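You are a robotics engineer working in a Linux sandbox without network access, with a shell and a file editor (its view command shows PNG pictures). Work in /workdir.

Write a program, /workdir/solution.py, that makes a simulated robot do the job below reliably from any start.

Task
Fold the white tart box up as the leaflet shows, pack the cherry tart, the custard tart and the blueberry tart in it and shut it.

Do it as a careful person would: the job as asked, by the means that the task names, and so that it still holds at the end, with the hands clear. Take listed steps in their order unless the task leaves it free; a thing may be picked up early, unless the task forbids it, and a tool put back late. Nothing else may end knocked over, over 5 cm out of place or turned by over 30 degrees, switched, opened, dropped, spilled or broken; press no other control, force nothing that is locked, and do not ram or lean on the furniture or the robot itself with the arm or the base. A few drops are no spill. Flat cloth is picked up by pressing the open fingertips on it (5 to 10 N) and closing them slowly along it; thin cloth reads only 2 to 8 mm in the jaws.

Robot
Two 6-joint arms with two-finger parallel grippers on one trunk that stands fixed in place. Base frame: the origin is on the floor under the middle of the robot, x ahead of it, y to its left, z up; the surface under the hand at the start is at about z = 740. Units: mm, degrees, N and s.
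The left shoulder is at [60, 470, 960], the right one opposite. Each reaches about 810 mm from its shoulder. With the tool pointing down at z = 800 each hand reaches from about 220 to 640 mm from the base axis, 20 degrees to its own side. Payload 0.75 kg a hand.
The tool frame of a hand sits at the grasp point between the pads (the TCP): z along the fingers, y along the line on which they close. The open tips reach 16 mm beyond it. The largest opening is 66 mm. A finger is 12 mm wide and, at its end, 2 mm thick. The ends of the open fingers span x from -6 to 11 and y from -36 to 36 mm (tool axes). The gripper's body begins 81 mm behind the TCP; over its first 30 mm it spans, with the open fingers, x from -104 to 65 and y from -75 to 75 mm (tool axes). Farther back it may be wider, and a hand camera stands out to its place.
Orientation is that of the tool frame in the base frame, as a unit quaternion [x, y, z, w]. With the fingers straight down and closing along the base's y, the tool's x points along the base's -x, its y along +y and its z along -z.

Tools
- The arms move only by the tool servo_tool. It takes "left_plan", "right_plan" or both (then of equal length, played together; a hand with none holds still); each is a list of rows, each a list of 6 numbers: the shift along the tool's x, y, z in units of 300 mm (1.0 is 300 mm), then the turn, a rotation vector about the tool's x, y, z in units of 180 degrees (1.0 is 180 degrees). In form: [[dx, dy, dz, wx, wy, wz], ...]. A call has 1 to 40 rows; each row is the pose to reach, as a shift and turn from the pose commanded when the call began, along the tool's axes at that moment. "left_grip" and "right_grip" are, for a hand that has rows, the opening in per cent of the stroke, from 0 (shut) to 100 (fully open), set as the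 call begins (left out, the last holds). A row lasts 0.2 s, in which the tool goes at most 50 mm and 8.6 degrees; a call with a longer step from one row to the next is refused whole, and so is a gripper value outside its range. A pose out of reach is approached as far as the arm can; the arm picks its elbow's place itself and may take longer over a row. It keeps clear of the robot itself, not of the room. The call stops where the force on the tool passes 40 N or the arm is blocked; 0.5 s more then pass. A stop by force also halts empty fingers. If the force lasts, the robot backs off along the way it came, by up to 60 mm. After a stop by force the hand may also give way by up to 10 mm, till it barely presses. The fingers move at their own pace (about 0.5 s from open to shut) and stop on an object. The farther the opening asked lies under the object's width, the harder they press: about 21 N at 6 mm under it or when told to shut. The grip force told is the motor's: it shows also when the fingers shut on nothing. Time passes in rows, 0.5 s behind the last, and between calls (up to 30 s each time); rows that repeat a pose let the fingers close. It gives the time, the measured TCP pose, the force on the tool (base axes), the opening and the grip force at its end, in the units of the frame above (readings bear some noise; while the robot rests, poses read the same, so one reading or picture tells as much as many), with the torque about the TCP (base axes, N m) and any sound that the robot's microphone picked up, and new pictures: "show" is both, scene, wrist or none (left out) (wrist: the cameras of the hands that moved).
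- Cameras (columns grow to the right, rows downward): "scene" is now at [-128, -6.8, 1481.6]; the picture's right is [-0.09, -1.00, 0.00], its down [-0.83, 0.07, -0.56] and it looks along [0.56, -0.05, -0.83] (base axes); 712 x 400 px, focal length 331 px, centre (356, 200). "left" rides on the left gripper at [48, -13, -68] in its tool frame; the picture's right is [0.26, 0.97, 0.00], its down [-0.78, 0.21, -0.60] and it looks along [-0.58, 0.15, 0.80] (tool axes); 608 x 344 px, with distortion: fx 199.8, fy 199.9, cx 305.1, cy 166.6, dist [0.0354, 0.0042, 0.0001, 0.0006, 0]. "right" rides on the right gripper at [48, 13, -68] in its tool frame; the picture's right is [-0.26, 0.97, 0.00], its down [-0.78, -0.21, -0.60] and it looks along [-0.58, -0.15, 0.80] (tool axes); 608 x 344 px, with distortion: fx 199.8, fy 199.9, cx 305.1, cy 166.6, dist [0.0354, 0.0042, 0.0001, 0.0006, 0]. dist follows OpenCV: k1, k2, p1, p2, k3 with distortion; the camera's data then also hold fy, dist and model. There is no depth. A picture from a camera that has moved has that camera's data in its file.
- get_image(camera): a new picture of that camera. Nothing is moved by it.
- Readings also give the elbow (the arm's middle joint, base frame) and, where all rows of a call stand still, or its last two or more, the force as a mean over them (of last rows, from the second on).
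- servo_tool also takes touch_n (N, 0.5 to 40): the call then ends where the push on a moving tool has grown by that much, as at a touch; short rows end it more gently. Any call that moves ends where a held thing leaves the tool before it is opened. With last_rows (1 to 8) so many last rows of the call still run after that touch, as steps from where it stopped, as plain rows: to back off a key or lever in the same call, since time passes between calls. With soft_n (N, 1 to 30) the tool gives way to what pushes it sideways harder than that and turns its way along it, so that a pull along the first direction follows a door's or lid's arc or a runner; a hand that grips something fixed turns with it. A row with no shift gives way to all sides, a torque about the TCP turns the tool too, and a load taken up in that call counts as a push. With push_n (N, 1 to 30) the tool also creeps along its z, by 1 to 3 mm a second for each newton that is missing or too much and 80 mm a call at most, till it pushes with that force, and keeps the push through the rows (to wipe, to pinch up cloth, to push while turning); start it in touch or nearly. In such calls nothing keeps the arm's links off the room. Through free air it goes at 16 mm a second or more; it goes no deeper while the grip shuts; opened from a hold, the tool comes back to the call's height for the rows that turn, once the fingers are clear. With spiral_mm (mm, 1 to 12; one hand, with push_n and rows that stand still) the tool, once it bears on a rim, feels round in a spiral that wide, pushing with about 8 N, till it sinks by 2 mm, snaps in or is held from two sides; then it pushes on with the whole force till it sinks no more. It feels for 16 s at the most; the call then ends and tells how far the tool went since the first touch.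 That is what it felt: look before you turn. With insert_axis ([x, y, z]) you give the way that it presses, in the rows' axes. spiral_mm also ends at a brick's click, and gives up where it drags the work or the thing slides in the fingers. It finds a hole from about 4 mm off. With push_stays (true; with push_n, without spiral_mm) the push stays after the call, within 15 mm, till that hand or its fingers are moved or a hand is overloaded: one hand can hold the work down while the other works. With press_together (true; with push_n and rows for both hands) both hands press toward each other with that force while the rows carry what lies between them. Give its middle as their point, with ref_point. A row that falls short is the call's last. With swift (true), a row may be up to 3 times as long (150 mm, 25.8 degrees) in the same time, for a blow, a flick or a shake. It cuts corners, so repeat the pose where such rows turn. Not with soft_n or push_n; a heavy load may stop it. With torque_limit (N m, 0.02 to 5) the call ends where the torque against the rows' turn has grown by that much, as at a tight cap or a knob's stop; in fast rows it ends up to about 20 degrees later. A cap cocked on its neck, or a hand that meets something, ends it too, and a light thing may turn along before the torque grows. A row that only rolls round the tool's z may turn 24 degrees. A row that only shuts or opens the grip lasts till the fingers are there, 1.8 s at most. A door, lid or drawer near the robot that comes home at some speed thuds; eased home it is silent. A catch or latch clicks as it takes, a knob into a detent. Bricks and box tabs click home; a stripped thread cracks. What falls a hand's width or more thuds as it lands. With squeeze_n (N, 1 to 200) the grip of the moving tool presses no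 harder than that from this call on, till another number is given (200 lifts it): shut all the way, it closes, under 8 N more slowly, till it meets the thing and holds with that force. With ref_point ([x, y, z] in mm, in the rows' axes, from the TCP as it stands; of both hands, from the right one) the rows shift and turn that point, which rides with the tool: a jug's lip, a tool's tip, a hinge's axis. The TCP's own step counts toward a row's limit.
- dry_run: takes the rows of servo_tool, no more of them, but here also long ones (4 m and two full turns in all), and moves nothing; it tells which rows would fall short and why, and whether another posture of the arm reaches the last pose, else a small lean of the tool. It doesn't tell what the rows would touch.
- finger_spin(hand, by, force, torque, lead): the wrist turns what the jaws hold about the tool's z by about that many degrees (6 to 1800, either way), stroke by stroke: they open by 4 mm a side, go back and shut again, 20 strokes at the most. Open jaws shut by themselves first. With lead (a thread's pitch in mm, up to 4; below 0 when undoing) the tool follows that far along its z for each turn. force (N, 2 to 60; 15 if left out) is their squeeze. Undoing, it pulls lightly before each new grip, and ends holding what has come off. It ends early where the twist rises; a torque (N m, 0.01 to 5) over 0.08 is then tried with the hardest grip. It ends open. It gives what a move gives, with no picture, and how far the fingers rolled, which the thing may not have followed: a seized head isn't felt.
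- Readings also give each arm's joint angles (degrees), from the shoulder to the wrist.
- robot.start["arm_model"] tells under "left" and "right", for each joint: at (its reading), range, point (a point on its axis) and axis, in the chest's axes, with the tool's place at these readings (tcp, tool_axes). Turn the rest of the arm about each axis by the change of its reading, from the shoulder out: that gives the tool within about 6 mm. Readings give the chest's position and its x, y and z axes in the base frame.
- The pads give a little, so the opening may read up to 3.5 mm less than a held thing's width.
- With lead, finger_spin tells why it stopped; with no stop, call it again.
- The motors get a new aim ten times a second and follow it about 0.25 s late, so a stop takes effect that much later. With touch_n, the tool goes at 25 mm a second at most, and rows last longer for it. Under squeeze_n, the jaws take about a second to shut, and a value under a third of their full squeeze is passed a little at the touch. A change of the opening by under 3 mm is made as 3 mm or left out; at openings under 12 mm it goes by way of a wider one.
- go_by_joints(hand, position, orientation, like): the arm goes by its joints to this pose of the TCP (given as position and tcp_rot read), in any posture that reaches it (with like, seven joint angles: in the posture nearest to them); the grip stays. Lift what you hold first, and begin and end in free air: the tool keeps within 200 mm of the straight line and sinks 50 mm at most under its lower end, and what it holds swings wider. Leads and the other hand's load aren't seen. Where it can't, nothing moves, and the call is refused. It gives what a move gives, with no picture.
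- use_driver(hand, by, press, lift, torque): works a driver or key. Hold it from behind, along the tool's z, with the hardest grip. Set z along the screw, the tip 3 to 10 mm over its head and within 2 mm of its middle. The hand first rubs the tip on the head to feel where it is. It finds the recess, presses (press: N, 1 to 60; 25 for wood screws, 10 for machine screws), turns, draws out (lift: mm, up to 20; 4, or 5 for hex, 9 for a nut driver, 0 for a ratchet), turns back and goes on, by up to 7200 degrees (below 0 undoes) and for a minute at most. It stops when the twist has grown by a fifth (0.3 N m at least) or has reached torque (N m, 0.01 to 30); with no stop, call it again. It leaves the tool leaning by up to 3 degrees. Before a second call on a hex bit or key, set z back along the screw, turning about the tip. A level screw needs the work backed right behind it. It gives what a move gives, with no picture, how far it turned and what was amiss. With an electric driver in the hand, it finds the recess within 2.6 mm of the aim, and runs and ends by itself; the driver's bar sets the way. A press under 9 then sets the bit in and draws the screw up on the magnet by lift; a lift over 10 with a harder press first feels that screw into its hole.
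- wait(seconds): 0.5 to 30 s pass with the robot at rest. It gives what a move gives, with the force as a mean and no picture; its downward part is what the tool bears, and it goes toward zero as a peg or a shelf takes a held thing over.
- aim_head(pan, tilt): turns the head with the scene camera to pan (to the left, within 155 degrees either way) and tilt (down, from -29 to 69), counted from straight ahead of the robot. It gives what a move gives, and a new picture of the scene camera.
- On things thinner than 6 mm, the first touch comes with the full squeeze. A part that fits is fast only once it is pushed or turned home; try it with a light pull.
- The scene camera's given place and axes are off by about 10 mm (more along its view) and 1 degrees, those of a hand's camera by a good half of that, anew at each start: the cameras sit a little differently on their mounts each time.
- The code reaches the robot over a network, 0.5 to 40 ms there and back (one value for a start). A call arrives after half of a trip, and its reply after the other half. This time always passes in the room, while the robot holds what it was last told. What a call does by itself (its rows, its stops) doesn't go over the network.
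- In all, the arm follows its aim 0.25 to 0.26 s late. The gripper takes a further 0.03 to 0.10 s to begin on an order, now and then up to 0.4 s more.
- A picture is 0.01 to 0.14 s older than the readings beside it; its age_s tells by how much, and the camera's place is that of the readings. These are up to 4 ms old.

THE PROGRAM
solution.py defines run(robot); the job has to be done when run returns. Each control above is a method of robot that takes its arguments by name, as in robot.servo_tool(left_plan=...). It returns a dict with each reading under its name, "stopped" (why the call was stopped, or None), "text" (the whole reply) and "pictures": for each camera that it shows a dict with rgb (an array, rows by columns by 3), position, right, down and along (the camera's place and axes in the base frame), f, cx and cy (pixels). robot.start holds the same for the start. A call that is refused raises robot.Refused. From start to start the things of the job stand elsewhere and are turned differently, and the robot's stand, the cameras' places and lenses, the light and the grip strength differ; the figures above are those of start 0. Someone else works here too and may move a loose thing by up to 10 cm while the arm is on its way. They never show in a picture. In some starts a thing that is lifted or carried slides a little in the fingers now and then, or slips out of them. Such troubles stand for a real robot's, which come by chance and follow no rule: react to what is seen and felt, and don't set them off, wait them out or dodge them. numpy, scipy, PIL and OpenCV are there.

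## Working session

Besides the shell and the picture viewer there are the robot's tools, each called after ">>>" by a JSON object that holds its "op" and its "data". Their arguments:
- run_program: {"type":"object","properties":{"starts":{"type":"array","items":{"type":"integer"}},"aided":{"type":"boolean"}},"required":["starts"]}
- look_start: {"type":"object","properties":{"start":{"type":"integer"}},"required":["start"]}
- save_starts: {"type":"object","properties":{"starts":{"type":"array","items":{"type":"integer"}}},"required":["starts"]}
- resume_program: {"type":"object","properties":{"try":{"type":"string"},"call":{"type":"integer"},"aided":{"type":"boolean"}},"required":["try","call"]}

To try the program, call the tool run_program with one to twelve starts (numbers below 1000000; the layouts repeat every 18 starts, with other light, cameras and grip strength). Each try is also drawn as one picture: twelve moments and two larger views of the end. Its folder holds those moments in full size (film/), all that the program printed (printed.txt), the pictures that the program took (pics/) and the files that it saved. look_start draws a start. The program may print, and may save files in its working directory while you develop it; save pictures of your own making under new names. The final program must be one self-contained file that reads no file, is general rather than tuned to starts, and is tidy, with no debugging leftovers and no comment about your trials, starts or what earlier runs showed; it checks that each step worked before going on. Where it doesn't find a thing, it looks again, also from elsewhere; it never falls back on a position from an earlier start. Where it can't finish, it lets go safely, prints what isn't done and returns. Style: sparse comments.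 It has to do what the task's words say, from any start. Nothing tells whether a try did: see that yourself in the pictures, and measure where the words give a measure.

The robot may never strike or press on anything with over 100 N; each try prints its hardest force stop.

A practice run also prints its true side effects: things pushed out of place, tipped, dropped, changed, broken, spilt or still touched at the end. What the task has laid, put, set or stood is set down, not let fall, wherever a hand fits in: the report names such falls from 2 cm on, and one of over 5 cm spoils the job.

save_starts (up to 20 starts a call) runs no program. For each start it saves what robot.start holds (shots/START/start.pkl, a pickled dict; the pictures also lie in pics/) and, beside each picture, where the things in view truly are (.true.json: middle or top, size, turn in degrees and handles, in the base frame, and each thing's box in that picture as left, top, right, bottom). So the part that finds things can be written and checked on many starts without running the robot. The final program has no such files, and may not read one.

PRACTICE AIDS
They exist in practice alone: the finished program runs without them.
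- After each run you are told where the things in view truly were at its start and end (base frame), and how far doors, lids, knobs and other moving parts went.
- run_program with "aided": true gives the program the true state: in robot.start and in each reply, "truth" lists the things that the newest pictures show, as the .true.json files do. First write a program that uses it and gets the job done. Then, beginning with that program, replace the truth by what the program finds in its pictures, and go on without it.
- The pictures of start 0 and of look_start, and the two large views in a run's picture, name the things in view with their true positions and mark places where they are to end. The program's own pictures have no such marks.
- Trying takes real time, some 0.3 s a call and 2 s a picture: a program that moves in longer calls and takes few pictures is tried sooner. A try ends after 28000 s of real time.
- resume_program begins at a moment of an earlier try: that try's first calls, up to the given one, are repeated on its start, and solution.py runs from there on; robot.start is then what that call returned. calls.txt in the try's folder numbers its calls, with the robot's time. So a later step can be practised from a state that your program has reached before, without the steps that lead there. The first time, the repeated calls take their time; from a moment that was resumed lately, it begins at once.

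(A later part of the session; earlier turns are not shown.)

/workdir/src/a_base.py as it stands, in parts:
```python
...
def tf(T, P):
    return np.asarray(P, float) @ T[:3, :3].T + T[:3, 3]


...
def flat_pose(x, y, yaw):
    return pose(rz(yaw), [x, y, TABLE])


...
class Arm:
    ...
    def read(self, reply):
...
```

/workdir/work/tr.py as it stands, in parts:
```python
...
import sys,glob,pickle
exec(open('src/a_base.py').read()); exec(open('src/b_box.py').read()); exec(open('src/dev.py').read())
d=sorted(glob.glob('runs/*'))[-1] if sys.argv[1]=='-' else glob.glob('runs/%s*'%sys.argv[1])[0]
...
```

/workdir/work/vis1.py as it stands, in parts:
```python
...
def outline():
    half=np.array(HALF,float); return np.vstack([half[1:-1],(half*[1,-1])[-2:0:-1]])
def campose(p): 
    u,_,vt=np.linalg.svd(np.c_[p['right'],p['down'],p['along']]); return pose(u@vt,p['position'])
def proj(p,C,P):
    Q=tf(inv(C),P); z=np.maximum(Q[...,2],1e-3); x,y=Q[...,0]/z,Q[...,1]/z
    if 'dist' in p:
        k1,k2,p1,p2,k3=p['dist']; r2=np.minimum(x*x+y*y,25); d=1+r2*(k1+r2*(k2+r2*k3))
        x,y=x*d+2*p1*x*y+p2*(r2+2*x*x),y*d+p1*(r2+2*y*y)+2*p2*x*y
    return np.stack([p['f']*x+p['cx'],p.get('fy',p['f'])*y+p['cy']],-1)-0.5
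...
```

```bash
cd /workdir; cat work/vis1.py; echo ------; cat work/t2.py; echo ------; cat work/t3.py; echo -----; cat work/vis0.py; ls shots/8 shots/8/pics; cat shots/8/pics/000_scene.true.json | head -c 3000
```

```text
from scipy.optimize import least_squares
from scipy.ndimage import map_coordinates
HALF=[(200,0),(200,27),(203,30),(203,61),(200,64),(200,78.6),(145.7,81.3),(145.7,125.3),(125.5,135.1),(86.3,135.1),(86.3,137.2),(-86.3,137.2),(-86.3,135.1),(-125.5,135.1),(-145.7,125.3),(-145.7,80),(-148.5,80),(-150,87),(-158,99.5),(-174,112),(-197.5,124.7),(-286.5,124.7),(-304,80),(-311,80),(-311,75),(-356,63.5),(-356,0)]
def outline():
    half=np.array(HALF,float); return np.vstack([half[1:-1],(half*[1,-1])[-2:0:-1]])
def campose(p): 
    u,_,vt=np.linalg.svd(np.c_[p['right'],p['down'],p['along']]); return pose(u@vt,p['position'])
def proj(p,C,P):
    Q=tf(inv(C),P); z=np.maximum(Q[...,2],1e-3); x,y=Q[...,0]/z,Q[...,1]/z
    if 'dist' in p:
        k1,k2,p1,p2,k3=p['dist']; r2=np.minimum(x*x+y*y,25); d=1+r2*(k1+r2*(k2+r2*k3))
        x,y=x*d+2*p1*x*y+p2*(r2+2*x*x),y*d+p1*(r2+2*y*y)+2*p2*x*y
    return np.stack([p['f']*x+p['cx'],p.get('fy',p['f'])*y+p['cy']],-1)-0.5
def samples(poly,ds=4,z=2.8):
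    P=[];D=[]
    for a,b in zip(poly,np.roll(poly,-1,0)):
        L=np.linalg.norm(b-a); n=int(L/ds)
        for t in (np.arange(n)+.5)/max(n,1): P.append([*(a+(b-a)*t),z]); D.append([*((b-a)/L),0])
    return np.array(P),np.array(D)
def flatfit(p,C,B,reach=(16,8,4,2)):
    rgb=cv2.GaussianBlur(p['rgb'].astype(np.float32),(0,0),.7)
    ch=rgb[...,0]; blue=(rgb[...,2]-rgb[...,0])/(rgb.sum(2)+10)
    P,D=samples(outline()); N=np.cross(D,[0,0,1])
    for R in reach:
        V=inv(B)@C
        u=proj(p,V,P); t=proj(p,V,P+D*.5)-u; t/=np.linalg.norm(t,axis=1)[:,None]+1e-9; n=t[:,::-1]*[1,-1]
        n*=np.sign(((proj(p,V,P+N*.5)-u)*n).sum(1))[:,None]
        s=np.arange(-R-2,R+2.01,.5); g=u[:,None]+n[:,None]*s[None,:,None]
        get=lambda im,o=1:map_coordinates(im,[g[...,1],g[...,0]],order=o,mode='constant',cval=0)
        v=get(ch); bl=get(blue)
        gr=(v[:,2:-6]-v[:,6:-2])*((bl[:,8:]>.08)&(bl[:,:-8]<.06)&(v[:,:-8]>90))
        k=gr.argmax(1); i=np.arange(len(k)); good=(gr[i,k]>12)&(k>0)&(k<gr.shape[1]-1)&(tf(inv(V),P)[:,2]>20)
        k=np.clip(k,1,gr.shape[1]-2); a,b,c=gr[i,k-1],gr[i,k],gr[i,k+1]
        off=s[4:-4][k]+.25*(a-c)/np.minimum(a-2*b+c,-1e-6)
        q=(u+n*off[:,None])[good]; nn=n[good]; PP=P[good]
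        if good.sum()<10: return B,0,9
        d=lambda x:pose(rz(x[2]/100),[x[0],x[1],0])
        f=lambda x:np.r_[((proj(p,V,tf(d(x),PP))-q)*nn).sum(1),x*.02]
        x=least_squares(f,np.zeros(3),loss='cauchy',f_scale=max(.5,R/5)).x
        e=f(x)[:-3]; B=B@d(x)
    return B,good.sum(),np.median(abs(e))
def handcam(r,h,p,mount): return r['true'][h]@inv(tcp(r,h))@campose(p)@mount
def refit(b,h,B,tag='fit'):
    b.snap(tag,(h,)); p=b.last['pictures'][h]
    B,n,e=flatfit(p,handcam(b.last,h,p,b.arm[h].mount),B); print('  fit',B[:2,3],'%.1f'%deg(np.arctan2(B[1,0],B[0,0])),n,'%.2f'%e); return B
------
import sys; sys.path.insert(0,'work')
from vis0 import *
from scipy.sparse import lil_matrix
L=pickle.load(open('runs/005_start8/log.pkl','rb'))
a=np.arctan2(-170-336,385-418); B=pose(rz(a),[397,5.1,740])
fm={}
for h in SIGN:
    ims=np.array([r['pictures'][h]['rgb'].max(2) for r in L[1:] if h in r.get('pictures',{})])
    fm[h]=cv2.dilate((np.percentile(ims,85,axis=0)<85).astype(np.uint8),np.ones((7,7)))>0
out=pickle.load(open('work/fit5.pkl','rb'))
# segments (x0,y0,x1,y1,kind) kind e: edge with outside on right; v: valley; fixed flag
S=[[200,0,200,26,'e'],[202.5,30,202.5,58,'e'],[200,64,200,80,'e'],[199,81,146,81,'e'],[144,86,144,124,'e'],[143,125,126,135,'e'],[123,135,88,135,'e'],[84,137,0,137,'e'],[0,137,-84,137,'e'],
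[-88,135,-123,135,'e'],[-126,135,-143,125,'e'],[-144,124,-144,88,'e'],[-149,83,-160,98,'e'],[-161,99,-175,110,'e'],[-176,111,-192,119,'e'],[-198,121,-282,121,'e'],[-286,119,-303,84,'e'],[-313,72,-351,60,'e'],[-353,56,-353,0,'e'],
[88,85,141,85,'v'],[-90,85,-141,85,'v'],[82,29,82,63,'v'],[-80,84,80,84,'c'],[89.1,0,89.1,25,'c'],[-89,0,-89,78,'c'],[-142,0,-142,76,'c'],[-310.4,0,-310.4,70,'c'],[-160,79.4,-300,79.4,'c'],[85.7,90,85.7,132,'c'],[-85.7,90,-85.7,132,'c']]
G=np.array([s[:4] for s in S],float); K=[s[4] for s in S]
Cs=[o[2] for o in out]
Nn=np.c_[G[:,3]-G[:,1],G[:,0]-G[:,2]]; Nn/=np.linalg.norm(Nn,axis=1)[:,None]
def pts(G,k,t,sg):
    P=G[k,:2]*(1-t[:,None])+G[k,2:]*t[:,None]; P[:,1]*=sg; return tf(B,np.c_[P,np.full(len(P),2.6)])
kk=[];tt=[]
for k,g in enumerate(G):
    n=int(np.hypot(*(g[2:]-g[:2]))/3); kk+=[k]*n; tt+=list((np.arange(n)+.5)/n)
kk=np.array(kk*2);tt=np.array(tt*2);sg=np.repeat([1,-1],len(kk)//2); kind=np.array(K)[kk]
for R in (14,10,6,4,3,2,2):
    obs=[]
    for (i,h,_,_,_),C in zip(out,Cs):
        p=L[i]['pictures'][h]; rgb=cv2.GaussianBlur(p['rgb'].astype(np.float32),(0,0),.7); blue=(rgb[...,2]-rgb[...,0])/(rgb.sum(2)+10)
        P=pts(G,kk,tt,sg); u=proj(p,C,P); t=proj(p,C,pts(G,kk,tt+.01,sg))-u; t/=np.linalg.norm(t,axis=1)[:,None]+1e-9; n=t[:,::-1]*[1,-1]
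        uo=proj(p,C,pts(G+np.c_[Nn,Nn],kk,tt,sg))-u; pxmm=(uo*n).sum(1); n*=np.sign(pxmm)[:,None]; pxmm=abs(pxmm)
        s=np.arange(-R-8,R+8.01,.5); g=u[:,None]+n[:,None]*s[None,:,None]
        get=lambda im:map_coordinates(im,[g[...,1],g[...,0]],order=1,mode='constant',cval=0)
        v=get(rgb[...,0]); bl=get(blue); ok=get((~fm[h]).astype(np.float32))>.99
        sh=lambda a,d:a[:,16+d:a.shape[1]-16+d]
        ge=(sh(v,-2)-sh(v,2))*(sh(ok,-4)&sh(ok,4)&(sh(bl,4)>.06)&(sh(bl,-4)<.06))/12
        from scipy.ndimage import gaussian_filter1d as gf
        v2=gf(v,3,axis=1); okk=sh(ok,-16)&sh(ok,16)&(sh(bl,16)<.04)&(sh(bl,-16)<.04)
        gv=(np.minimum(sh(v2,-12),sh(v2,12))-sh(v2,0))*okk
        gr=np.where((kind=='e')[:,None],ge,np.where((kind=='v')[:,None],gv/15,gv/3*(R<7)))
        k=gr.argmax(1); ii=np.arange(len(k)); good=(gr[ii,k]>1)&(k>0)&(k<gr.shape[1]-1)&(tf(inv(C),P)[:,2]>20)&(pxmm>.25)
        k=np.clip(k,1,gr.shape[1]-2); a_,b,c=gr[ii,k-1],gr[ii,k],gr[ii,k+1]
        off=s[16:-16][k]+.25*(a_-c)/np.minimum(a_-2*b+c,-1e-6)
        obs.append((p,good,(u+n*off[:,None])[good],n[good]))
    free=np.array([k!='c' for k in K])*1.
    def geo(x): d=x[:2*len(G)].reshape(-1,2)*free[:,None]; return G+np.c_[Nn*d[:,:1],Nn*d[:,1:]]
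    def f(x):
        G2=geo(x); e=[x[:2*len(G)]*.02]
        for j,(p,good,q,n) in enumerate(obs):
            y=x[2*len(G)+6*j:][:6]
            e.append(((proj(p,Cs[j]@delta(y),pts(G2,kk[good],tt[good],sg[good]))-q)*n).sum(1)*np.where(kind[good]=='c',.5,1)); e.append(y[:3]*.05)
        return np.concatenate(e)
    nx=2*len(G)+6*len(obs); x=np.zeros(nx)
    for it in range(4):
        e=f(x); st=np.r_[np.full(2*len(G),1e-3),np.tile([1e-3]*3+[1e-5]*3,len(obs))]
        J=np.array([(f(x+np.eye(nx)[j]*st[j])-e)/st[j] for j in range(nx)]).T
        w=1/(1+(e/max(.4,R/5))**2); x-=np.linalg.solve(J.T@(J*w[:,None]),J.T@(w*e))
    G=geo(x); Cs=[C@delta(x[2*len(G)+6*j:][:6]) for j,C in enumerate(Cs)]
    print(R,len(e),np.median(abs(f(x))))
for g,k in zip(G,K): print(k,g,end=';')
acc=0;W=0
out=[(i,h,C,o[1].sum(),0) for (i,h,_,_,_),C,o in zip(out,Cs,obs)]
pickle.dump(out,open('work/fit5b.pkl','wb'))
for i,h,C,_,_ in out:
    im,w=rectify(L[i]['pictures'][h],C,B,fm[h]); acc=acc+im*w[...,None]; W=W+w
im=(acc/(W[...,None]+1e-20)).clip(0,255).astype(np.uint8)[:,:,::-1].copy()
for g in G: cv2.polylines(im,[np.round(((g.reshape(2,2)*[1,-1]+[370,150])*2.5)*16).astype(np.int32)],False,(0,0,255),1,cv2.LINE_AA,4)
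cv2.imwrite('work/a.png',im)
------
import sys; sys.path.insert(0,'work')
from vis0 import *
L=pickle.load(open('runs/005_start8/log.pkl','rb'))
out=pickle.load(open('work/fit5b.pkl','rb'))
np.set_printoptions(precision=2)
for h in SIGN:
    D=[]
    for i,hh,C,n,_ in out:
        if hh!=h: continue
        r=L[i]; T=tcp(r,h); q=ik(h,T); M=inv(T)@campose(r['pictures'][h]); qp=joints(L[i-1],h)
        D.append((i,q,M,C,np.sign(q-qp),n))
    print(h,D[0][2][:3])
    def grav(q):
        T,P,A=fk(h,q,True); pts=[(P[0]+P[2])/2,(P[2]+P[3])/2,tf(T,[-8,0,-130])]; m=[.8,.8,.9]
        first=[1,2,5]
        return np.array([sum(mm*A[j]@np.cross(p-P[j],[0,0,-9.81]) for p,mm,f in zip(pts,m,first) if j<=f)/1000 for j in range(6)])
    for mode in ('off','off+grav','off+grav+back'):
        def f(x,raw=False):
            e=[]
            for i,q,M,C,sg,n in D:
                dq=x[:6]+('grav' in mode)*x[12:18]*grav(q)+('back' in mode)*x[18:24]*sg
                Tm=fk(h,q+np.radians(dq)); Cm=Tm@M@delta(np.r_[x[6:9],np.radians(x[9:12])])
                Mi=inv(M@delta(np.r_[x[6:9],np.radians(x[9:12])])); Tt=C@Mi
                e.append(np.r_[Tt[:3,3]-Tm[:3,3],3*np.degrees(Rot.from_matrix(C[:3,:3]@Cm[:3,:3].T).as_rotvec())])
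            if raw: return np.array(e)
            return np.r_[np.ravel(e),x[:6]/4,x[6:9]/4,x[9:12]/.6,x[12:18]/2,x[18:24]/2]
        x=least_squares(f,np.zeros(24),loss='soft_l1').x
        print(mode,x.reshape(4,6)); e=f(x,True); print(' rms',np.sqrt((e**2).mean(0))/[1,1,1,3,3,3],'med',np.median(abs(e),0)/[1,1,1,3,3,3])
    print(np.c_[[d[0] for d in D],e/[1,1,1,3,3,3],[d[5] for d in D]])
-----
from lib0 import *
from scipy.optimize import least_squares
from scipy.ndimage import map_coordinates
HALF=[(200,0),(200,26),(203,28),(203,54),(200,56),(200,81),(144,81),(144,125),(125,136),(86,137),(-86,137),(-125,136),(-144,125),(-144,83),(-149,80),(-160,98),(-190,118),(-200,121),(-295,121),(-306,80),(-312,76),(-353,76),(-353,0)]
def outline(half=None):
    half=np.array(HALF if half is None else half,float)
    return np.vstack([half[1:-1],(half*[1,-1])[-2:0:-1]])
def campose(p): 
    u,_,vt=np.linalg.svd(np.c_[p['right'],p['down'],p['along']]); return pose(u@vt,p['position'])
def proj(p,C,P):
    Q=tf(inv(C),P); z=np.maximum(Q[...,2],1e-3); x,y=Q[...,0]/z,Q[...,1]/z
    if 'dist' in p:
        k1,k2,p1,p2,k3=p['dist']; r2=np.minimum(x*x+y*y,25); d=1+r2*(k1+r2*(k2+r2*k3))
        x,y=x*d+2*p1*x*y+p2*(r2+2*x*x),y*d+p1*(r2+2*y*y)+2*p2*x*y
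    return np.stack([p['f']*x+p['cx'],p.get('fy',p['f'])*y+p['cy']],-1)-0.5
def samples(poly,ds=4,z=2.5):
    P=[];D=[]
    for a,b in zip(poly,np.roll(poly,-1,0)):
        L=np.linalg.norm(b-a); n=int(L/ds)
        for t in (np.arange(n)+.5)/max(n,1): P.append([*(a+(b-a)*t),z]); D.append([*((b-a)/L),0])
    return np.array(P),np.array(D)
def delta(x): return pose(Rot.from_rotvec(x[3:6]).as_matrix(),x[:3])
def fit(p,C,B,fmask,reach=(25,15,8,4,3,2)):
    rgb=cv2.GaussianBlur(p['rgb'].astype(np.float32),(0,0),.7)
    ch=rgb[...,0]
    blue=(rgb[...,2]-rgb[...,0])/(rgb.sum(2)+10)
    P,D=samples(outline()); P=tf(B,P); D=D@B[:3,:3].T; N=np.cross(D,[0,0,1])
    H,W=ch.shape; C0=C
    for R in reach:
        u=proj(p,C,P); t=proj(p,C,P+D*.5)-u; t/=np.linalg.norm(t,axis=1)[:,None]+1e-9; n=t[:,::-1]*[1,-1]
        n*=np.sign(((proj(p,C,P+N*.5)-u)*n).sum(1))[:,None]
        s=np.arange(-R-2,R+2.01,.5); g=u[:,None]+n[:,None]*s[None,:,None]
        get=lambda im,o=1:map_coordinates(im,[g[...,1],g[...,0]],order=o,mode='constant',cval=0)
        v=get(ch); bl=get(blue); ok=get((~fmask).astype(np.float32))>.99
        gr=(v[:,2:-6]-v[:,6:-2])*(ok[:,:-8]&ok[:,8:]&(bl[:,8:]>.06)&(bl[:,:-8]<.06))
        k=gr.argmax(1); i=np.arange(len(k)); good=(gr[i,k]>12)&(k>0)&(k<gr.shape[1]-1)&(tf(inv(C),P)[:,2]>20)
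        k=np.clip(k,1,gr.shape[1]-2); a,b,c=gr[i,k-1],gr[i,k],gr[i,k+1]
        off=s[4:-4][k]+.25*(a-c)/np.minimum(a-2*b+c,-1e-6)
        q=(u+n*off[:,None])[good]; nn=n[good]; PP=P[good]
        if good.sum()<10: return C,0,9
        f=lambda x:np.r_[((proj(p,C@delta(x),PP)-q)*nn).sum(1),(inv(C0)@C@delta(x))[:3,3]*.05]
        x=least_squares(f,np.zeros(6),loss='cauchy',f_scale=max(.5,R/5),x_scale=[1,1,1,.005,.005,.005]).x
        e=f(x)[:-3]; C=C@delta(x)
    return C,good.sum(),np.median(abs(e))
def rectify(p,C,B,fmask,sc=2.5,z=2.5):
    X,Y=np.meshgrid(np.arange(-370,220,1/sc),np.arange(150,-150,-1/sc))
    P=tf(B,np.dstack([X,Y,X*0+z])); u=proj(p,C,P).astype(np.float32)
    im=cv2.remap(p['rgb'],u[...,0],u[...,1],cv2.INTER_CUBIC).astype(np.float32)
    m=cv2.remap((~fmask).astype(np.float32),u[...,0],u[...,1],cv2.INTER_LINEAR)>.99
    Q=tf(inv(C),P); m&=Q[...,2]>20
    d=np.linalg.norm(Q,axis=2); w=m*((C[2,3]-742)/d/d/d*1e4)**3
    return im,w
def true_cam(r,h,p,cal=CAL8):
    m=np.array(cal[h][1]); return true_tcp(r,h,cal)@inv(tcp(r,h))@campose(p)@delta(np.r_[m[:3],np.radians(m[3:])])
shots/8:
pics
start.pkl

shots/8/pics:
000_left.json
000_left.png
000_left.true.json
000_right.json
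000_right.png
000_right.true.json
000_scene.json
000_scene.png
000_scene.true.json
{"time_s": 0.0, "things": [{"name": "white tart box", "centre": [397.0, 5.0, 741.0], "size": [168.0, 178.0, 3.0], "yaw": -4.0, "tilt": 0, "foot_top_z": [740.0, 743.0], "box": [263, 222, 334, 285]}, {"name": "cherry tart", "centre": [278.0, -252.0, 751.0], "size": [53.0, 53.0, 22.0], "yaw": 103.0, "tilt": 0, "foot_top_z": [740.0, 763.0], "box": [391, 254, 412, 274]}, {"name": "white tart box inside", "top": [397.0, 6.0, 743.0], "size": [141.0, 141.0], "yaw": -4.0}, {"name": "custard tart", "centre": [487.0, -296.0, 751.0], "size": [53.0, 53.0, 22.0], "yaw": 114.0, "tilt": 0, "foot_top_z": [740.0, 763.0], "box": [382, 195, 399, 211]}, {"name": "blueberry tart", "centre": [589.0, -265.0, 751.0], "size": [53.0, 53.0, 22.0], "yaw": 117.0, "tilt": 0, "foot_top_z": [740.0, 763.0], "box": [362, 175, 379, 190]}, {"name": "white tart box left side", "centre": [286.0, 12.0, 741.0], "moves": "turns", "axis": [0.07, 1.0, 0.0], "pivot": [313.0, 10.0, 741.0], "now": -0.0, "shut_open": [90.0, 0.0], "box": [265, 273, 336, 305]}, {"name": "white tart box left back ear", "centre": [294.0, 127.0, 741.0], "handles": [[306.0, 148.0, 741.0]], "moves": "turns", "axis": [1.0, -0.07, 0.0], "pivot": [291.0, 97.0, 741.0], "now": 0.0, "shut_open": [90.0, 0.0], "box": [240, 286, 265, 307]}, {"name": "white tart box left front ear", "centre": [279.0, -103.0, 741.0], "handles": [[288.0, -126.0, 741.0]], "moves": "turns", "axis": [-1.0, 0.07, 0.0], "pivot": [280.0, -74.0, 741.0], "now": -0.0, "shut_open": [90.0, 0.0], "box": [333, 270, 358, 291]}, {"name": "white tart box back wall", "centre": [404.0, 120.0, 741.0], "moves": "turns", "axis": [1.0, -0.07, 0.0], "pivot": [402.0, 93.0, 741.0], "now": -0.0, "shut_open": [90.0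, 0.0], "box": [242, 232, 264, 289]}, {"name": "white tart box inner wall", "centre": [385.0, -170.0, 741.0], "handles": [[384.0, -188.0, 741.0]], "moves": "turns", "axis": [-1.0, 0.07, 0.0], "pivot": [387.0, -144.0, 741.0], "now": -0.0, "shut_open": [90.0, 0.0], "box": [345, 218, 375, 268]}, {"name": "white tart box front wall", "centre": [389.0, -111.0, 741.0], "moves": "turns", "axis": [-1.0, 0.07, 0.0], "pivot": [391.0, -84.0, 741.0], "now": -0.0, "shut_open": [90.0, 0.0], "box": [325, 219, 354, 273]}, {"name": "white tart box wall top", "centre": [387.0, -141.0, 741.0], "moves": "turns", "axis": [-1.0, 0.07, 0.0], "pivot": [387.0, -137.0, 741.0], "now": -0.0, "shut_open": [90.0, 0.0], "box": [343, 220, 356, 268]}, {"name": "white tart box left lid wing", "centre": [312.0, 240.0, 741.0], "handles": [[296.0, 254.0, 741.0]], "moves": "turns", "axis": [0.07, 1.0, 0.0], "pivot": [332.0, 236.0, 741.0], "now": 0.0, "shut_open": [90.0, 0.0], "box": [174, 288, 239, 316]}, {"name": "white tart box right side", "centre": [507.0, -3.0, 741.0], "moves": "turns", "axis": [-0.07, -1.0, 0.0], "pivot": [480.0, -1.0, 741.0], "now": -0.0, "shut_open": [90.0, 0.0], "box": [264, 209, 324, 232]}, {"name": "white tart box lid", "centre": [411.0, 230.0, 741.0], "moves": "turns", "
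```

```bash
cd /workdir; python3 work/map.py 0 5 7 9 11 15 16 17 3; cp work/a.png work/b.png; python3 work/map.py 1 2 4 6 8 10 12 13 14; python3 - <<'E'
import json,glob
for k in range(18):
    T={t['name']:t for f in glob.glob(f'shots/{k}/pics/*.true.json') for t in json.load(open(f))['things']}
    print(k,[(n.split()[0],t.get('centre',t.get('top'))[:2]) for n,t in T.items() if 'tart box' not in n], T['white tart box']['centre'][:2])
E
```

```text
0 [('cherry', [355.0, 37.0]), ('custard', [522.0, -59.0]), ('blueberry', [615.0, 45.0])] [405.0, 266.0]
1 [('cherry', [397.0, -339.0]), ('custard', [274.0, -266.0]), ('blueberry', [498.0, -368.0])] [388.0, 39.0]
2 [('cherry', [568.0, -279.0]), ('custard', [444.0, -247.0]), ('blueberry', [316.0, -269.0])] [395.0, 27.0]
3 [('cherry', [267.0, -274.0]), ('custard', [369.0, -310.0]), ('blueberry', [545.0, -369.0])] [462.0, 34.0]
4 [('cherry', [396.0, -294.0]), ('custard', [588.0, -271.0]), ('blueberry', [295.0, -316.0])] [437.0, 5.0]
5 [('cherry', [455.0, -103.0]), ('custard', [569.0, 186.0]), ('blueberry', [546.0, 27.0]), ('leaflet', [605.0, 429.0])] [316.0, 259.0]
6 [('cherry', [324.0, -234.0]), ('custard', [427.0, -218.0]), ('blueberry', [676.0, -257.0])] [398.0, 47.0]
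7 [('cherry', [339.0, -10.0]), ('custard', [513.0, -42.0]), ('blueberry', [605.0, 80.0]), ('leaflet', [591.0, 480.0])] [409.0, 273.0]
8 [('cherry', [278.0, -252.0]), ('custard', [487.0, -296.0]), ('blueberry', [589.0, -265.0])] [397.0, 5.0]
9 [('cherry', [510.0, -100.0]), ('custard', [456.0, -14.0]), ('blueberry', [616.0, 189.0]), ('leaflet', [509.0, 516.0])] [331.0, 216.0]
10 [('cherry', [333.0, -248.0]), ('custard', [454.0, -297.0]), ('blueberry', [640.0, -253.0])] [427.0, 34.0]
11 [('cherry', [466.0, -59.0]), ('custard', [563.0, -215.0]), ('blueberry', [591.0, 178.0]), ('leaflet', [630.0, 384.0])] [302.0, 188.0]
12 [('cherry', [585.0, -252.0]), ('custard', [325.0, -323.0]), ('blueberry', [498.0, -298.0])] [417.0, -8.0]
13 [('cherry', [378.0, -217.0]), ('custard', [378.0, -317.0]), ('blueberry', [603.0, -280.0])] [418.0, 60.0]
14 [('cherry', [426.0, -257.0]), ('custard', [523.0, -220.0]), ('blueberry', [655.0, -172.0])] [446.0, 53.0]
15 [('cherry', [678.0, -130.0]), ('custard', [539.0, -129.0]), ('blueberry', [334.0, -10.0])] [419.0, 229.0]
16 [('cherry', [478.0, 130.0]), ('custard', [562.0, -8.0]), ('blueberry', [368.0, 55.0]), ('leaflet', [573.0, 525.0])] [363.0, 350.0]
17 [('cherry', [585.0, -11.0]), ('custard', [464.0, -116.0]), ('blueberry', [536.0, 144.0])] [316.0, 114.0]
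```

View /workdir/work/b.png

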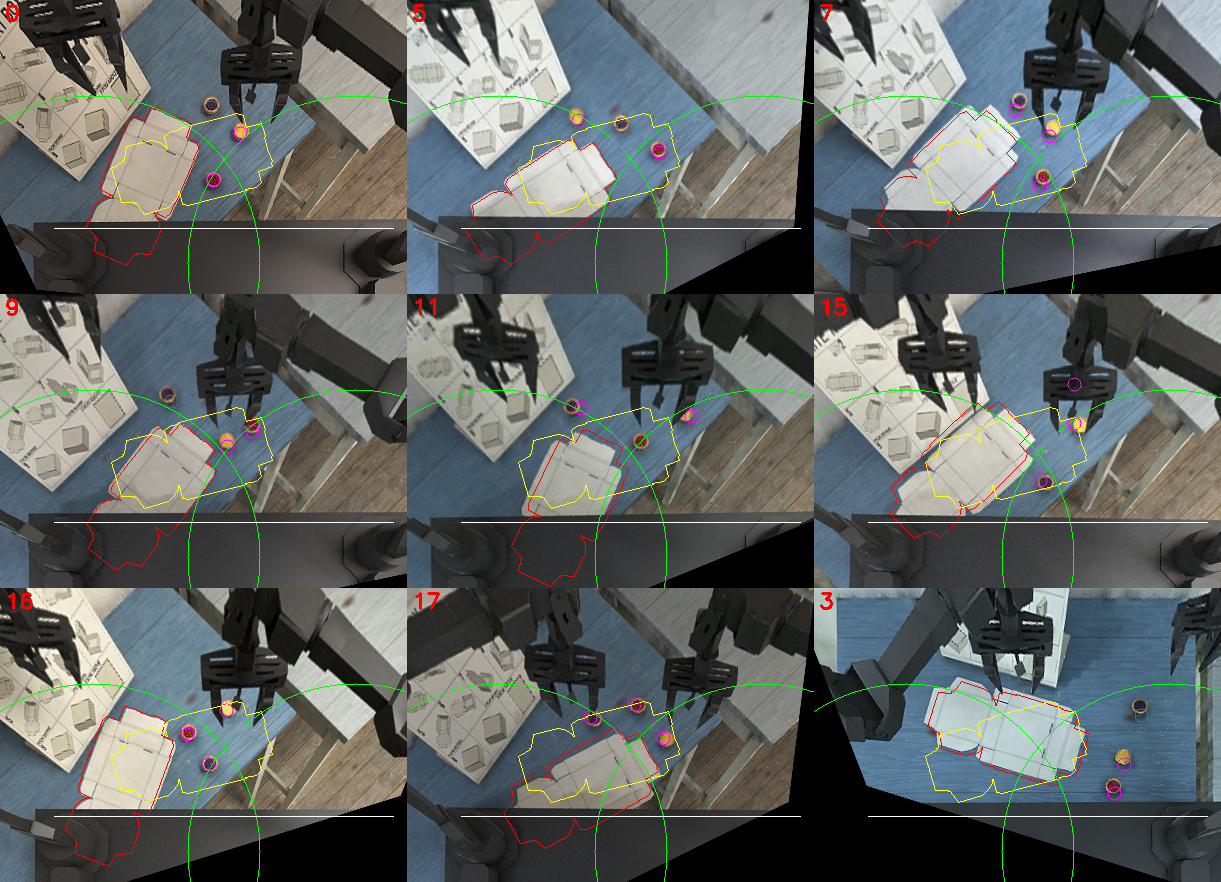

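View /workdir/work/a.png

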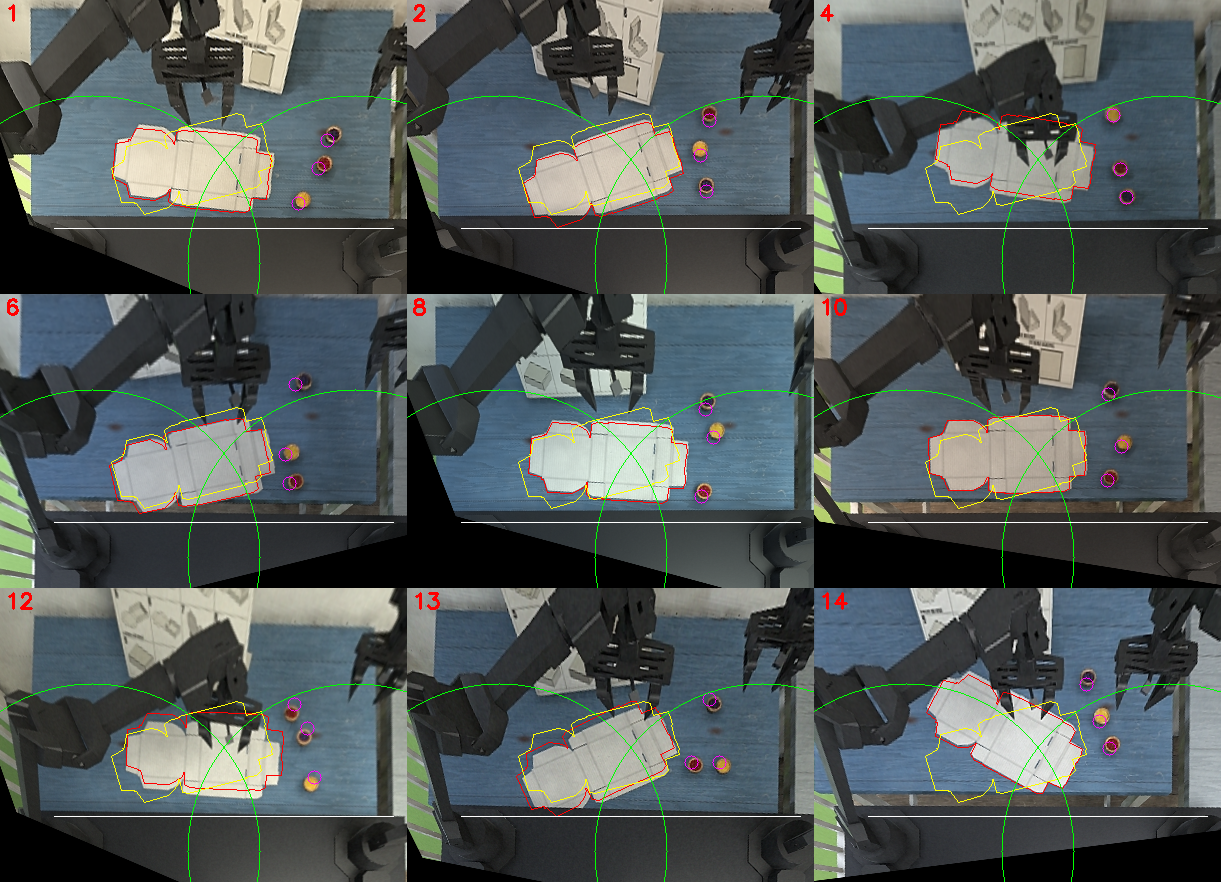

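```bash
cd /workdir; cat work/clear.py; python3 - <<'E'
import json,glob,pickle
for k in range(18):
    T={t['name']:t for f in glob.glob(f'shots/{k}/pics/*.true.json') for t in json.load(open(f))['things']}
    st=pickle.load(open(f'shots/{k}/start.pkl','rb')); p=st['pictures']['scene']
    print(k,T['white tart box']['foot_top_z'],T.get('leaflet'),[round(x) for x in p['position']],round(p['f']),p['rgb'].shape,st.get('head pan, tilt'),st['left_position'],st['right_position'])
print([k for k in st]); print({k:v for k,v in p.items() if k!='rgb'}); print({k:v for k,v in st['pictures']['left'].items() if k!='rgb'})
E
ls runs | tail -8; ls runs/057*; tail -3 runs/057*/calls.txt
```

```text
# offline clearance checks with a perfect fake robot
from scipy.spatial import ConvexHull
def boxv(x,y,z): return np.array([[a,b,c] for a in x for b in y for c in z],float)
def parts(h,w):
    out={}
    for s in (1,-1):
        v=np.vstack([boxv((-2,7),(w/2,w/2+2),[15.5]),boxv((-30,27),(w/2,w/2+26),[-52]),boxv((-30,17),(w/2,w/2+26),[-78])]); out['finger%+d'%s]=v*[1,s,1]
    out['rail']=boxv((-37,17),(-75,75),(-78,-108)); out['body']=boxv((-40,30),(-35,35),(-108,-215))
    y=13*SIGN[h]; out['cam']=boxv((17,65),(y-22,y+22),(-66,-110)); out['lump']=boxv((-118,-37),(-25,25),(-95,-145))
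    return out
def edgepts(v,n=6):
    H=ConvexHull(v); E={tuple(sorted((s[i],s[j]))) for s in H.simplices for i in range(3) for j in range(i)}
    return np.vstack([v[a]+(v[b]-v[a])*t for a,b in E for t in np.linspace(0,1,n)])
_c={}
def shape(h,w):
    k=(h,round(w))
    if k not in _c: _c[k]={n:(np.unique(ConvexHull(v).equations.round(6),axis=0),edgepts(v)) for n,v in parts(h,w).items()}
    return _c[k]
def dist(eq,P): return (P@eq[:,:3].T+eq[:,3]).max(1).min()
PP={n:np.vstack([np.c_[a+(b-a)*np.linspace(0,1,int(norm(b-a)/4)+2)[:,None],np.full(int(norm(b-a)/4)+2,1.5)] for a,b in zip(p[2],np.roll(p[2],-1,0))]) for n,p in PANELS.items()}
def armpts(h,T):
    q=ik(h,T); _,P,_=chain(h,q); return P[2]+(P[3]-P[2])*np.linspace(0,1,10)[:,None]
class Fake:
    class Refused(Exception): pass
    def __init__(s):
        s.T={'left':pose(DOWN,[348,231,1072]),'right':pose(DOWN,[345,-172,995])}; s.w={h:66. for h in SIGN}; s.start=s.reply(); s.job=None; s.worst={}; s.t=0
    def reply(s):
        r={'stopped':None,'text':''}
        for h,T in s.T.items():
            q=ik(h,T); r.update({h+'_position':T[:3,3],h+'_tcp_rot':Rotation.from_matrix(T[:3,:3]).as_quat(),h+'_joint angles':np.insert(q,2,0),h+'_gripper_width':s.w[h],h+'_force':np.zeros(3),h+'_finger_force':0})
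        return r
    def note(s,k,v,what):
        if v<s.worst.get(k,(1e9,))[0]: s.worst[k]=(v,what)
    def check(s,h):
        T=s.T[h]; o=OTHER[h]; q=ik(h,T); m=np.minimum(q-Q_MIN,Q_MAX-q); s.note('joint',m.min(),'%s J%d'%(h[0],m.argmin()+1)); s.note('J5',q[4],h[0])
        if abs(q-s.q).max()>25: s.note('jump',-abs(q-s.q).max(),h[0])
        s.q=q; A=shape(h,s.w[h]); Bs=shape(o,s.w[o]); D=inv(T)@s.T[o]; fo=tf(inv(T),armpts(o,s.T[o])); fh=armpts(h,T)
        Po=np.vstack([p for _,p in Bs.values()])
        for n,(eq,p) in A.items():
            s.note('hands',dist(eq,tf(D,Po)),n); s.note('hands',dist(eq,fo)-32,n+'/arm'); W=tf(T,p)
            s.note('deck',np.maximum(W[:,0]-185,W[:,2]-833).min(),h[0]+' '+n)
            if 'finger' not in n: s.note('table',W[:,2].min()-TABLE,h[0]+' '+n)
        for n,(eq,p) in Bs.items(): s.note('hands',dist(eq,tf(inv(s.T[o]),fh))-32,'arm/'+n)
        if s.job:
            for pn,F in s.job.box.frames().items():
                if pn in s.job.touching or tf(F,PP[pn])[:,2].max()<TABLE+5: continue
                P=tf(inv(T)@F,PP[pn])
                for n,(eq,p) in A.items(): s.note('box',dist(eq,P)-1.5,'%s %s/%s'%(h[0],n,pn))
    def report(s,tag):
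        print('%-22s t=%3d'%(tag,s.t),' | '.join('%s %.0f %s'%(k,v,w) for k,(v,w) in s.worst.items() if v<{'joint':12,'J5':20,'hands':40,'deck':25,'table':25,'box':12,'jump':0}[k])); s.worst={}
    def go_by_joints(s,hand,position,orientation,like): s.T[hand]=pose(Rotation.from_quat(orientation).as_matrix(),position); return s.reply()
    def wait(s,seconds): s.t+=seconds; return s.reply()
    def servo_tool(s,**kw):
        for h in SIGN:
            if h+'_plan' in kw:
                if h+'_grip' in kw: s.w[h]=kw[h+"_grip"]*.66+(16 if kw.get("squeeze_n")==11 else 0) if kw[h+'_grip']>0 or 'squeeze_n' not in kw or kw['squeeze_n']>100 else min(s.w[h],6)
                T0=s.T[h]; s.q=ik(h,T0); s.t+=.5+.2*len(kw[h+'_plan'])
                for row in kw[h+'_plan']:
                    s.T[h]=T0@pose(rotv(np.array(row[3:])*180),np.array(row[:3])*300); s.check(h)
        return s.reply()
0 [740.0, 743.0] None [-128, -7, 1482] 331 (400, 712, 3) [-5.0, 56.1] [348.2, 231.2, 1072.2] [345.0, -72.1, 995.2]
1 [740.0, 743.0] None [-127, -32, 1490] 269 (400, 712, 3) [-21.7, 50.7] [287.1, 26.6, 1044.2] [376.2, -380.0, 997.4]
2 [740.0, 743.0] None [-129, -25, 1485] 294 (400, 712, 3) [-17.5, 53.9] [343.3, 76.8, 1013.9] [384.1, -325.4, 975.9]
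3 [740.0, 743.0] None [-118, -28, 1501] 324 (400, 712, 3) [-17.4, 43.5] [351.0, 29.8, 1027.4] [437.7, -383.0, 986.1]
4 [740.0, 743.0] None [-124, -4, 1486] 282 (400, 712, 3) [-3.1, 53.4] [287.0, -10.9, 944.7] [359.7, -441.7, 1012.4]
5 [740.0, 743.0] {'name': 'leaflet', 'centre': [605.0, 429.0, 873.0], 'size': [420.0, 193.0, 265.0], 'yaw': -46.0, 'tilt': 0, 'foot_top_z': [740.0, 1005.0], 'box': [229, 72, 542, 334]} [-138, 36, 1480] 319 (400, 712, 3) [27.3, 57.2] [419.5, 333.8, 1046.6] [381.0, -633.4, 940.2]
6 [740.0, 743.0] None [-118, 22, 1498] 257 (400, 712, 3) [13.8, 45.3] [286.9, 26.6, 1048.3] [413.1, -348.0, 1004.7]
7 [740.0, 743.0] {'name': 'leaflet', 'centre': [591.0, 480.0, 873.0], 'size': [420.0, 193.0, 265.0], 'yaw': -38.0, 'tilt': 0, 'foot_top_z': [740.0, 1005.0], 'box': [220, 30, 556, 327]} [-116, 19, 1491] 284 (400, 712, 3) [11.6, 47.0] [396.8, 400.5, 1063.4] [286.3, -35.1, 1043.8]
8 [740.0, 743.0] None [-120, -23, 1494] 327 (400, 712, 3) [-15.0, 47.4] [286.8, 30.1, 1066.1] [369.5, -407.2, 1019.1]
9 [740.0, 743.0] {'name': 'leaflet', 'centre': [509.0, 516.0, 873.0], 'size': [420.0, 193.0, 265.0], 'yaw': -46.0, 'tilt': 0, 'foot_top_z': [740.0, 1005.0], 'box': [276, -1, 653, 341]} [-131, 16, 1480] 306 (400, 712, 3) [11.9, 57.3] [422.2, 294.6, 1040.8] [350.8, -31.1, 967.1]
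10 [740.0, 743.0] None [-112, -15, 1506] 268 (400, 712, 3) [-9.0, 40.5] [342.7, 81.3, 1017.0] [450.7, -317.7, 1014.6]
11 [740.0, 743.0] {'name': 'leaflet', 'centre': [630.0, 384.0, 873.0], 'size': [420.0, 193.0, 265.0], 'yaw': -44.0, 'tilt': 0, 'foot_top_z': [740.0, 1005.0], 'box': [243, 100, 592, 359]} [-125, 33, 1492] 252 (400, 712, 3) [22.2, 48.8] [385.9, 252.0, 1000.2] [281.8, -61.5, 1051.0]
12 [740.0, 743.0] None [-128, -34, 1489] 245 (400, 712, 3) [-23.2, 51.0] [287.2, -16.6, 981.4] [425.4, -378.8, 980.4]
13 [740.0, 743.0] None [-126, -16, 1486] 276 (400, 712, 3) [-11.3, 53.1] [288.1, 15.3, 1060.1] [391.5, -291.5, 1023.5]
14 [740.0, 743.0] None [-112, 12, 1504] 272 (400, 712, 3) [7.1, 41.5] [350.4, 35.5, 978.6] [353.8, -221.3, 1001.4]
15 [740.0, 743.0] None [-135, 7, 1475] 272 (400, 712, 3) [5.5, 61.1] [362.1, 208.7, 1002.0] [345.0, -69.4, 966.7]
16 [740.0, 743.0] {'name': 'leaflet', 'centre': [573.0, 525.0, 873.0], 'size': [420.0, 193.0, 265.0], 'yaw': -34.0, 'tilt': 0, 'foot_top_z': [740.0, 1005.0], 'box': [242, 20, 656, 366]} [-120, 28, 1498] 315 (400, 712, 3) [17.4, 45.3] [407.6, 391.9, 1003.9] [287.8, -15.9, 1036.2]
17 [740.0, 743.0] None [-132, 37, 1486] 324 (400, 712, 3) [26.2, 53.1] [318.3, 153.7, 1016.4] [333.6, -112.9, 978.3]
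['stopped', 'text', 'clock', 'left_position', 'left_tcp_rot', 'left_force', 'left_wrist_torque', 'left_gripper_width', 'left_finger_force', 'left_joint angles', 'left_elbow', 'right_position', 'right_tcp_rot', 'right_force', 'right_wrist_torque', 'right_gripper_width', 'right_finger_force', 'right_joint angles', 'right_elbow', 'chest position', 'chest axes', 'head pan, tilt', 'pictures', 'arm_model']
{'position': array([-132.5,   36.7, 1485.9]), 'right': array([ 0.4416, -0.8972,  0.    ]), 'down': array([-0.7179, -0.3533, -0.5998]), 'along': array([ 0.5382,  0.2649, -0.8001]), 'f': 324.5, 'cx': 356.0, 'cy': 200.0, 'age_s': 0.028}
{'position': array([ 270.6,  140.9, 1084.9]), 'right': array([-0.2536,  0.9673,  0.0128]), 'down': array([0.7808, 0.1968, 0.5931]), 'along': array([ 0.571 ,  0.1604, -0.8051]), 'f': 199.8, 'cx': 305.1, 'cy': 166.6, 'fy': 199.9, 'dist': array([0.0354, 0.0042, 0.0001, 0.0006, 0.    ]), 'model': 'radial', 'age_s': 0.048}
050_start8
051_start8
052_start8
053_start8
054_start8
055_start8
056_start8
057_start8
calls.txt
film
film.png
log.pkl
pics
printed.txt
solution.py
705 1018.8 s servo_tool
706 1020.4 s servo_tool
707 1020.4 s get_image
```

```bash
cd /workdir; cat > work/tab.py <<'E'
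import pickle,json,glob,sys
exec(open('src/a_base.py').read()); exec(open('src/b_box.py').read()); exec(open('work/vis1.py').read())
S=.5; xs=np.arange(900,100,-1/S); ys=np.arange(700,-500,-1/S)
G=np.stack([*np.meshgrid(xs,ys,indexing='ij'),np.full((len(xs),len(ys)),740.)],-1)
px=lambda p:(int((700-p[1])*S),int((900-p[0])*S))
ims=[]
for k in map(int,sys.argv[1:]):
    st=pickle.load(open(f'shots/{k}/start.pkl','rb')); p=st['pictures']['scene']
    u=proj(p,campose(p),G).astype(np.float32)
    im=cv2.remap(p['rgb'][:,:,::-1],u[...,0],u[...,1],cv2.INTER_LINEAR)
    for x in range(100,901,100): cv2.line(im,px((x,700)),px((x,-500)),(255,255,255),1); cv2.putText(im,str(x),px((x,700)),0,.35,(0,0,255))
    for y in range(-500,701,100): cv2.line(im,px((900,y)),px((100,y)),(255,255,255),1); cv2.putText(im,str(y),px((880,y)),0,.35,(0,0,255))
    for B,c in ((flat_pose(425,35,-76),(0,255,255)),(flat_pose(395,-25,-76),(0,255,0))):
        o=tf(B,np.c_[outline(),np.zeros(len(outline()))]); cv2.polylines(im,[np.array([px(q) for q in o])],True,c,1)
    cv2.putText(im,str(k),(30,50),0,1,(0,0,255),2); ims.append(im)
ims+=[ims[0]*0]*(-len(ims)%2)
cv2.imwrite('work/a.png',np.vstack([np.hstack(ims[j:j+2]) for j in range(0,len(ims),2)]))
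E
python3 work/tab.py 0 5 7 9; cp work/a.png work/b.png; python3 work/tab.py 11 15 16 17
```

```text
(no output)
```

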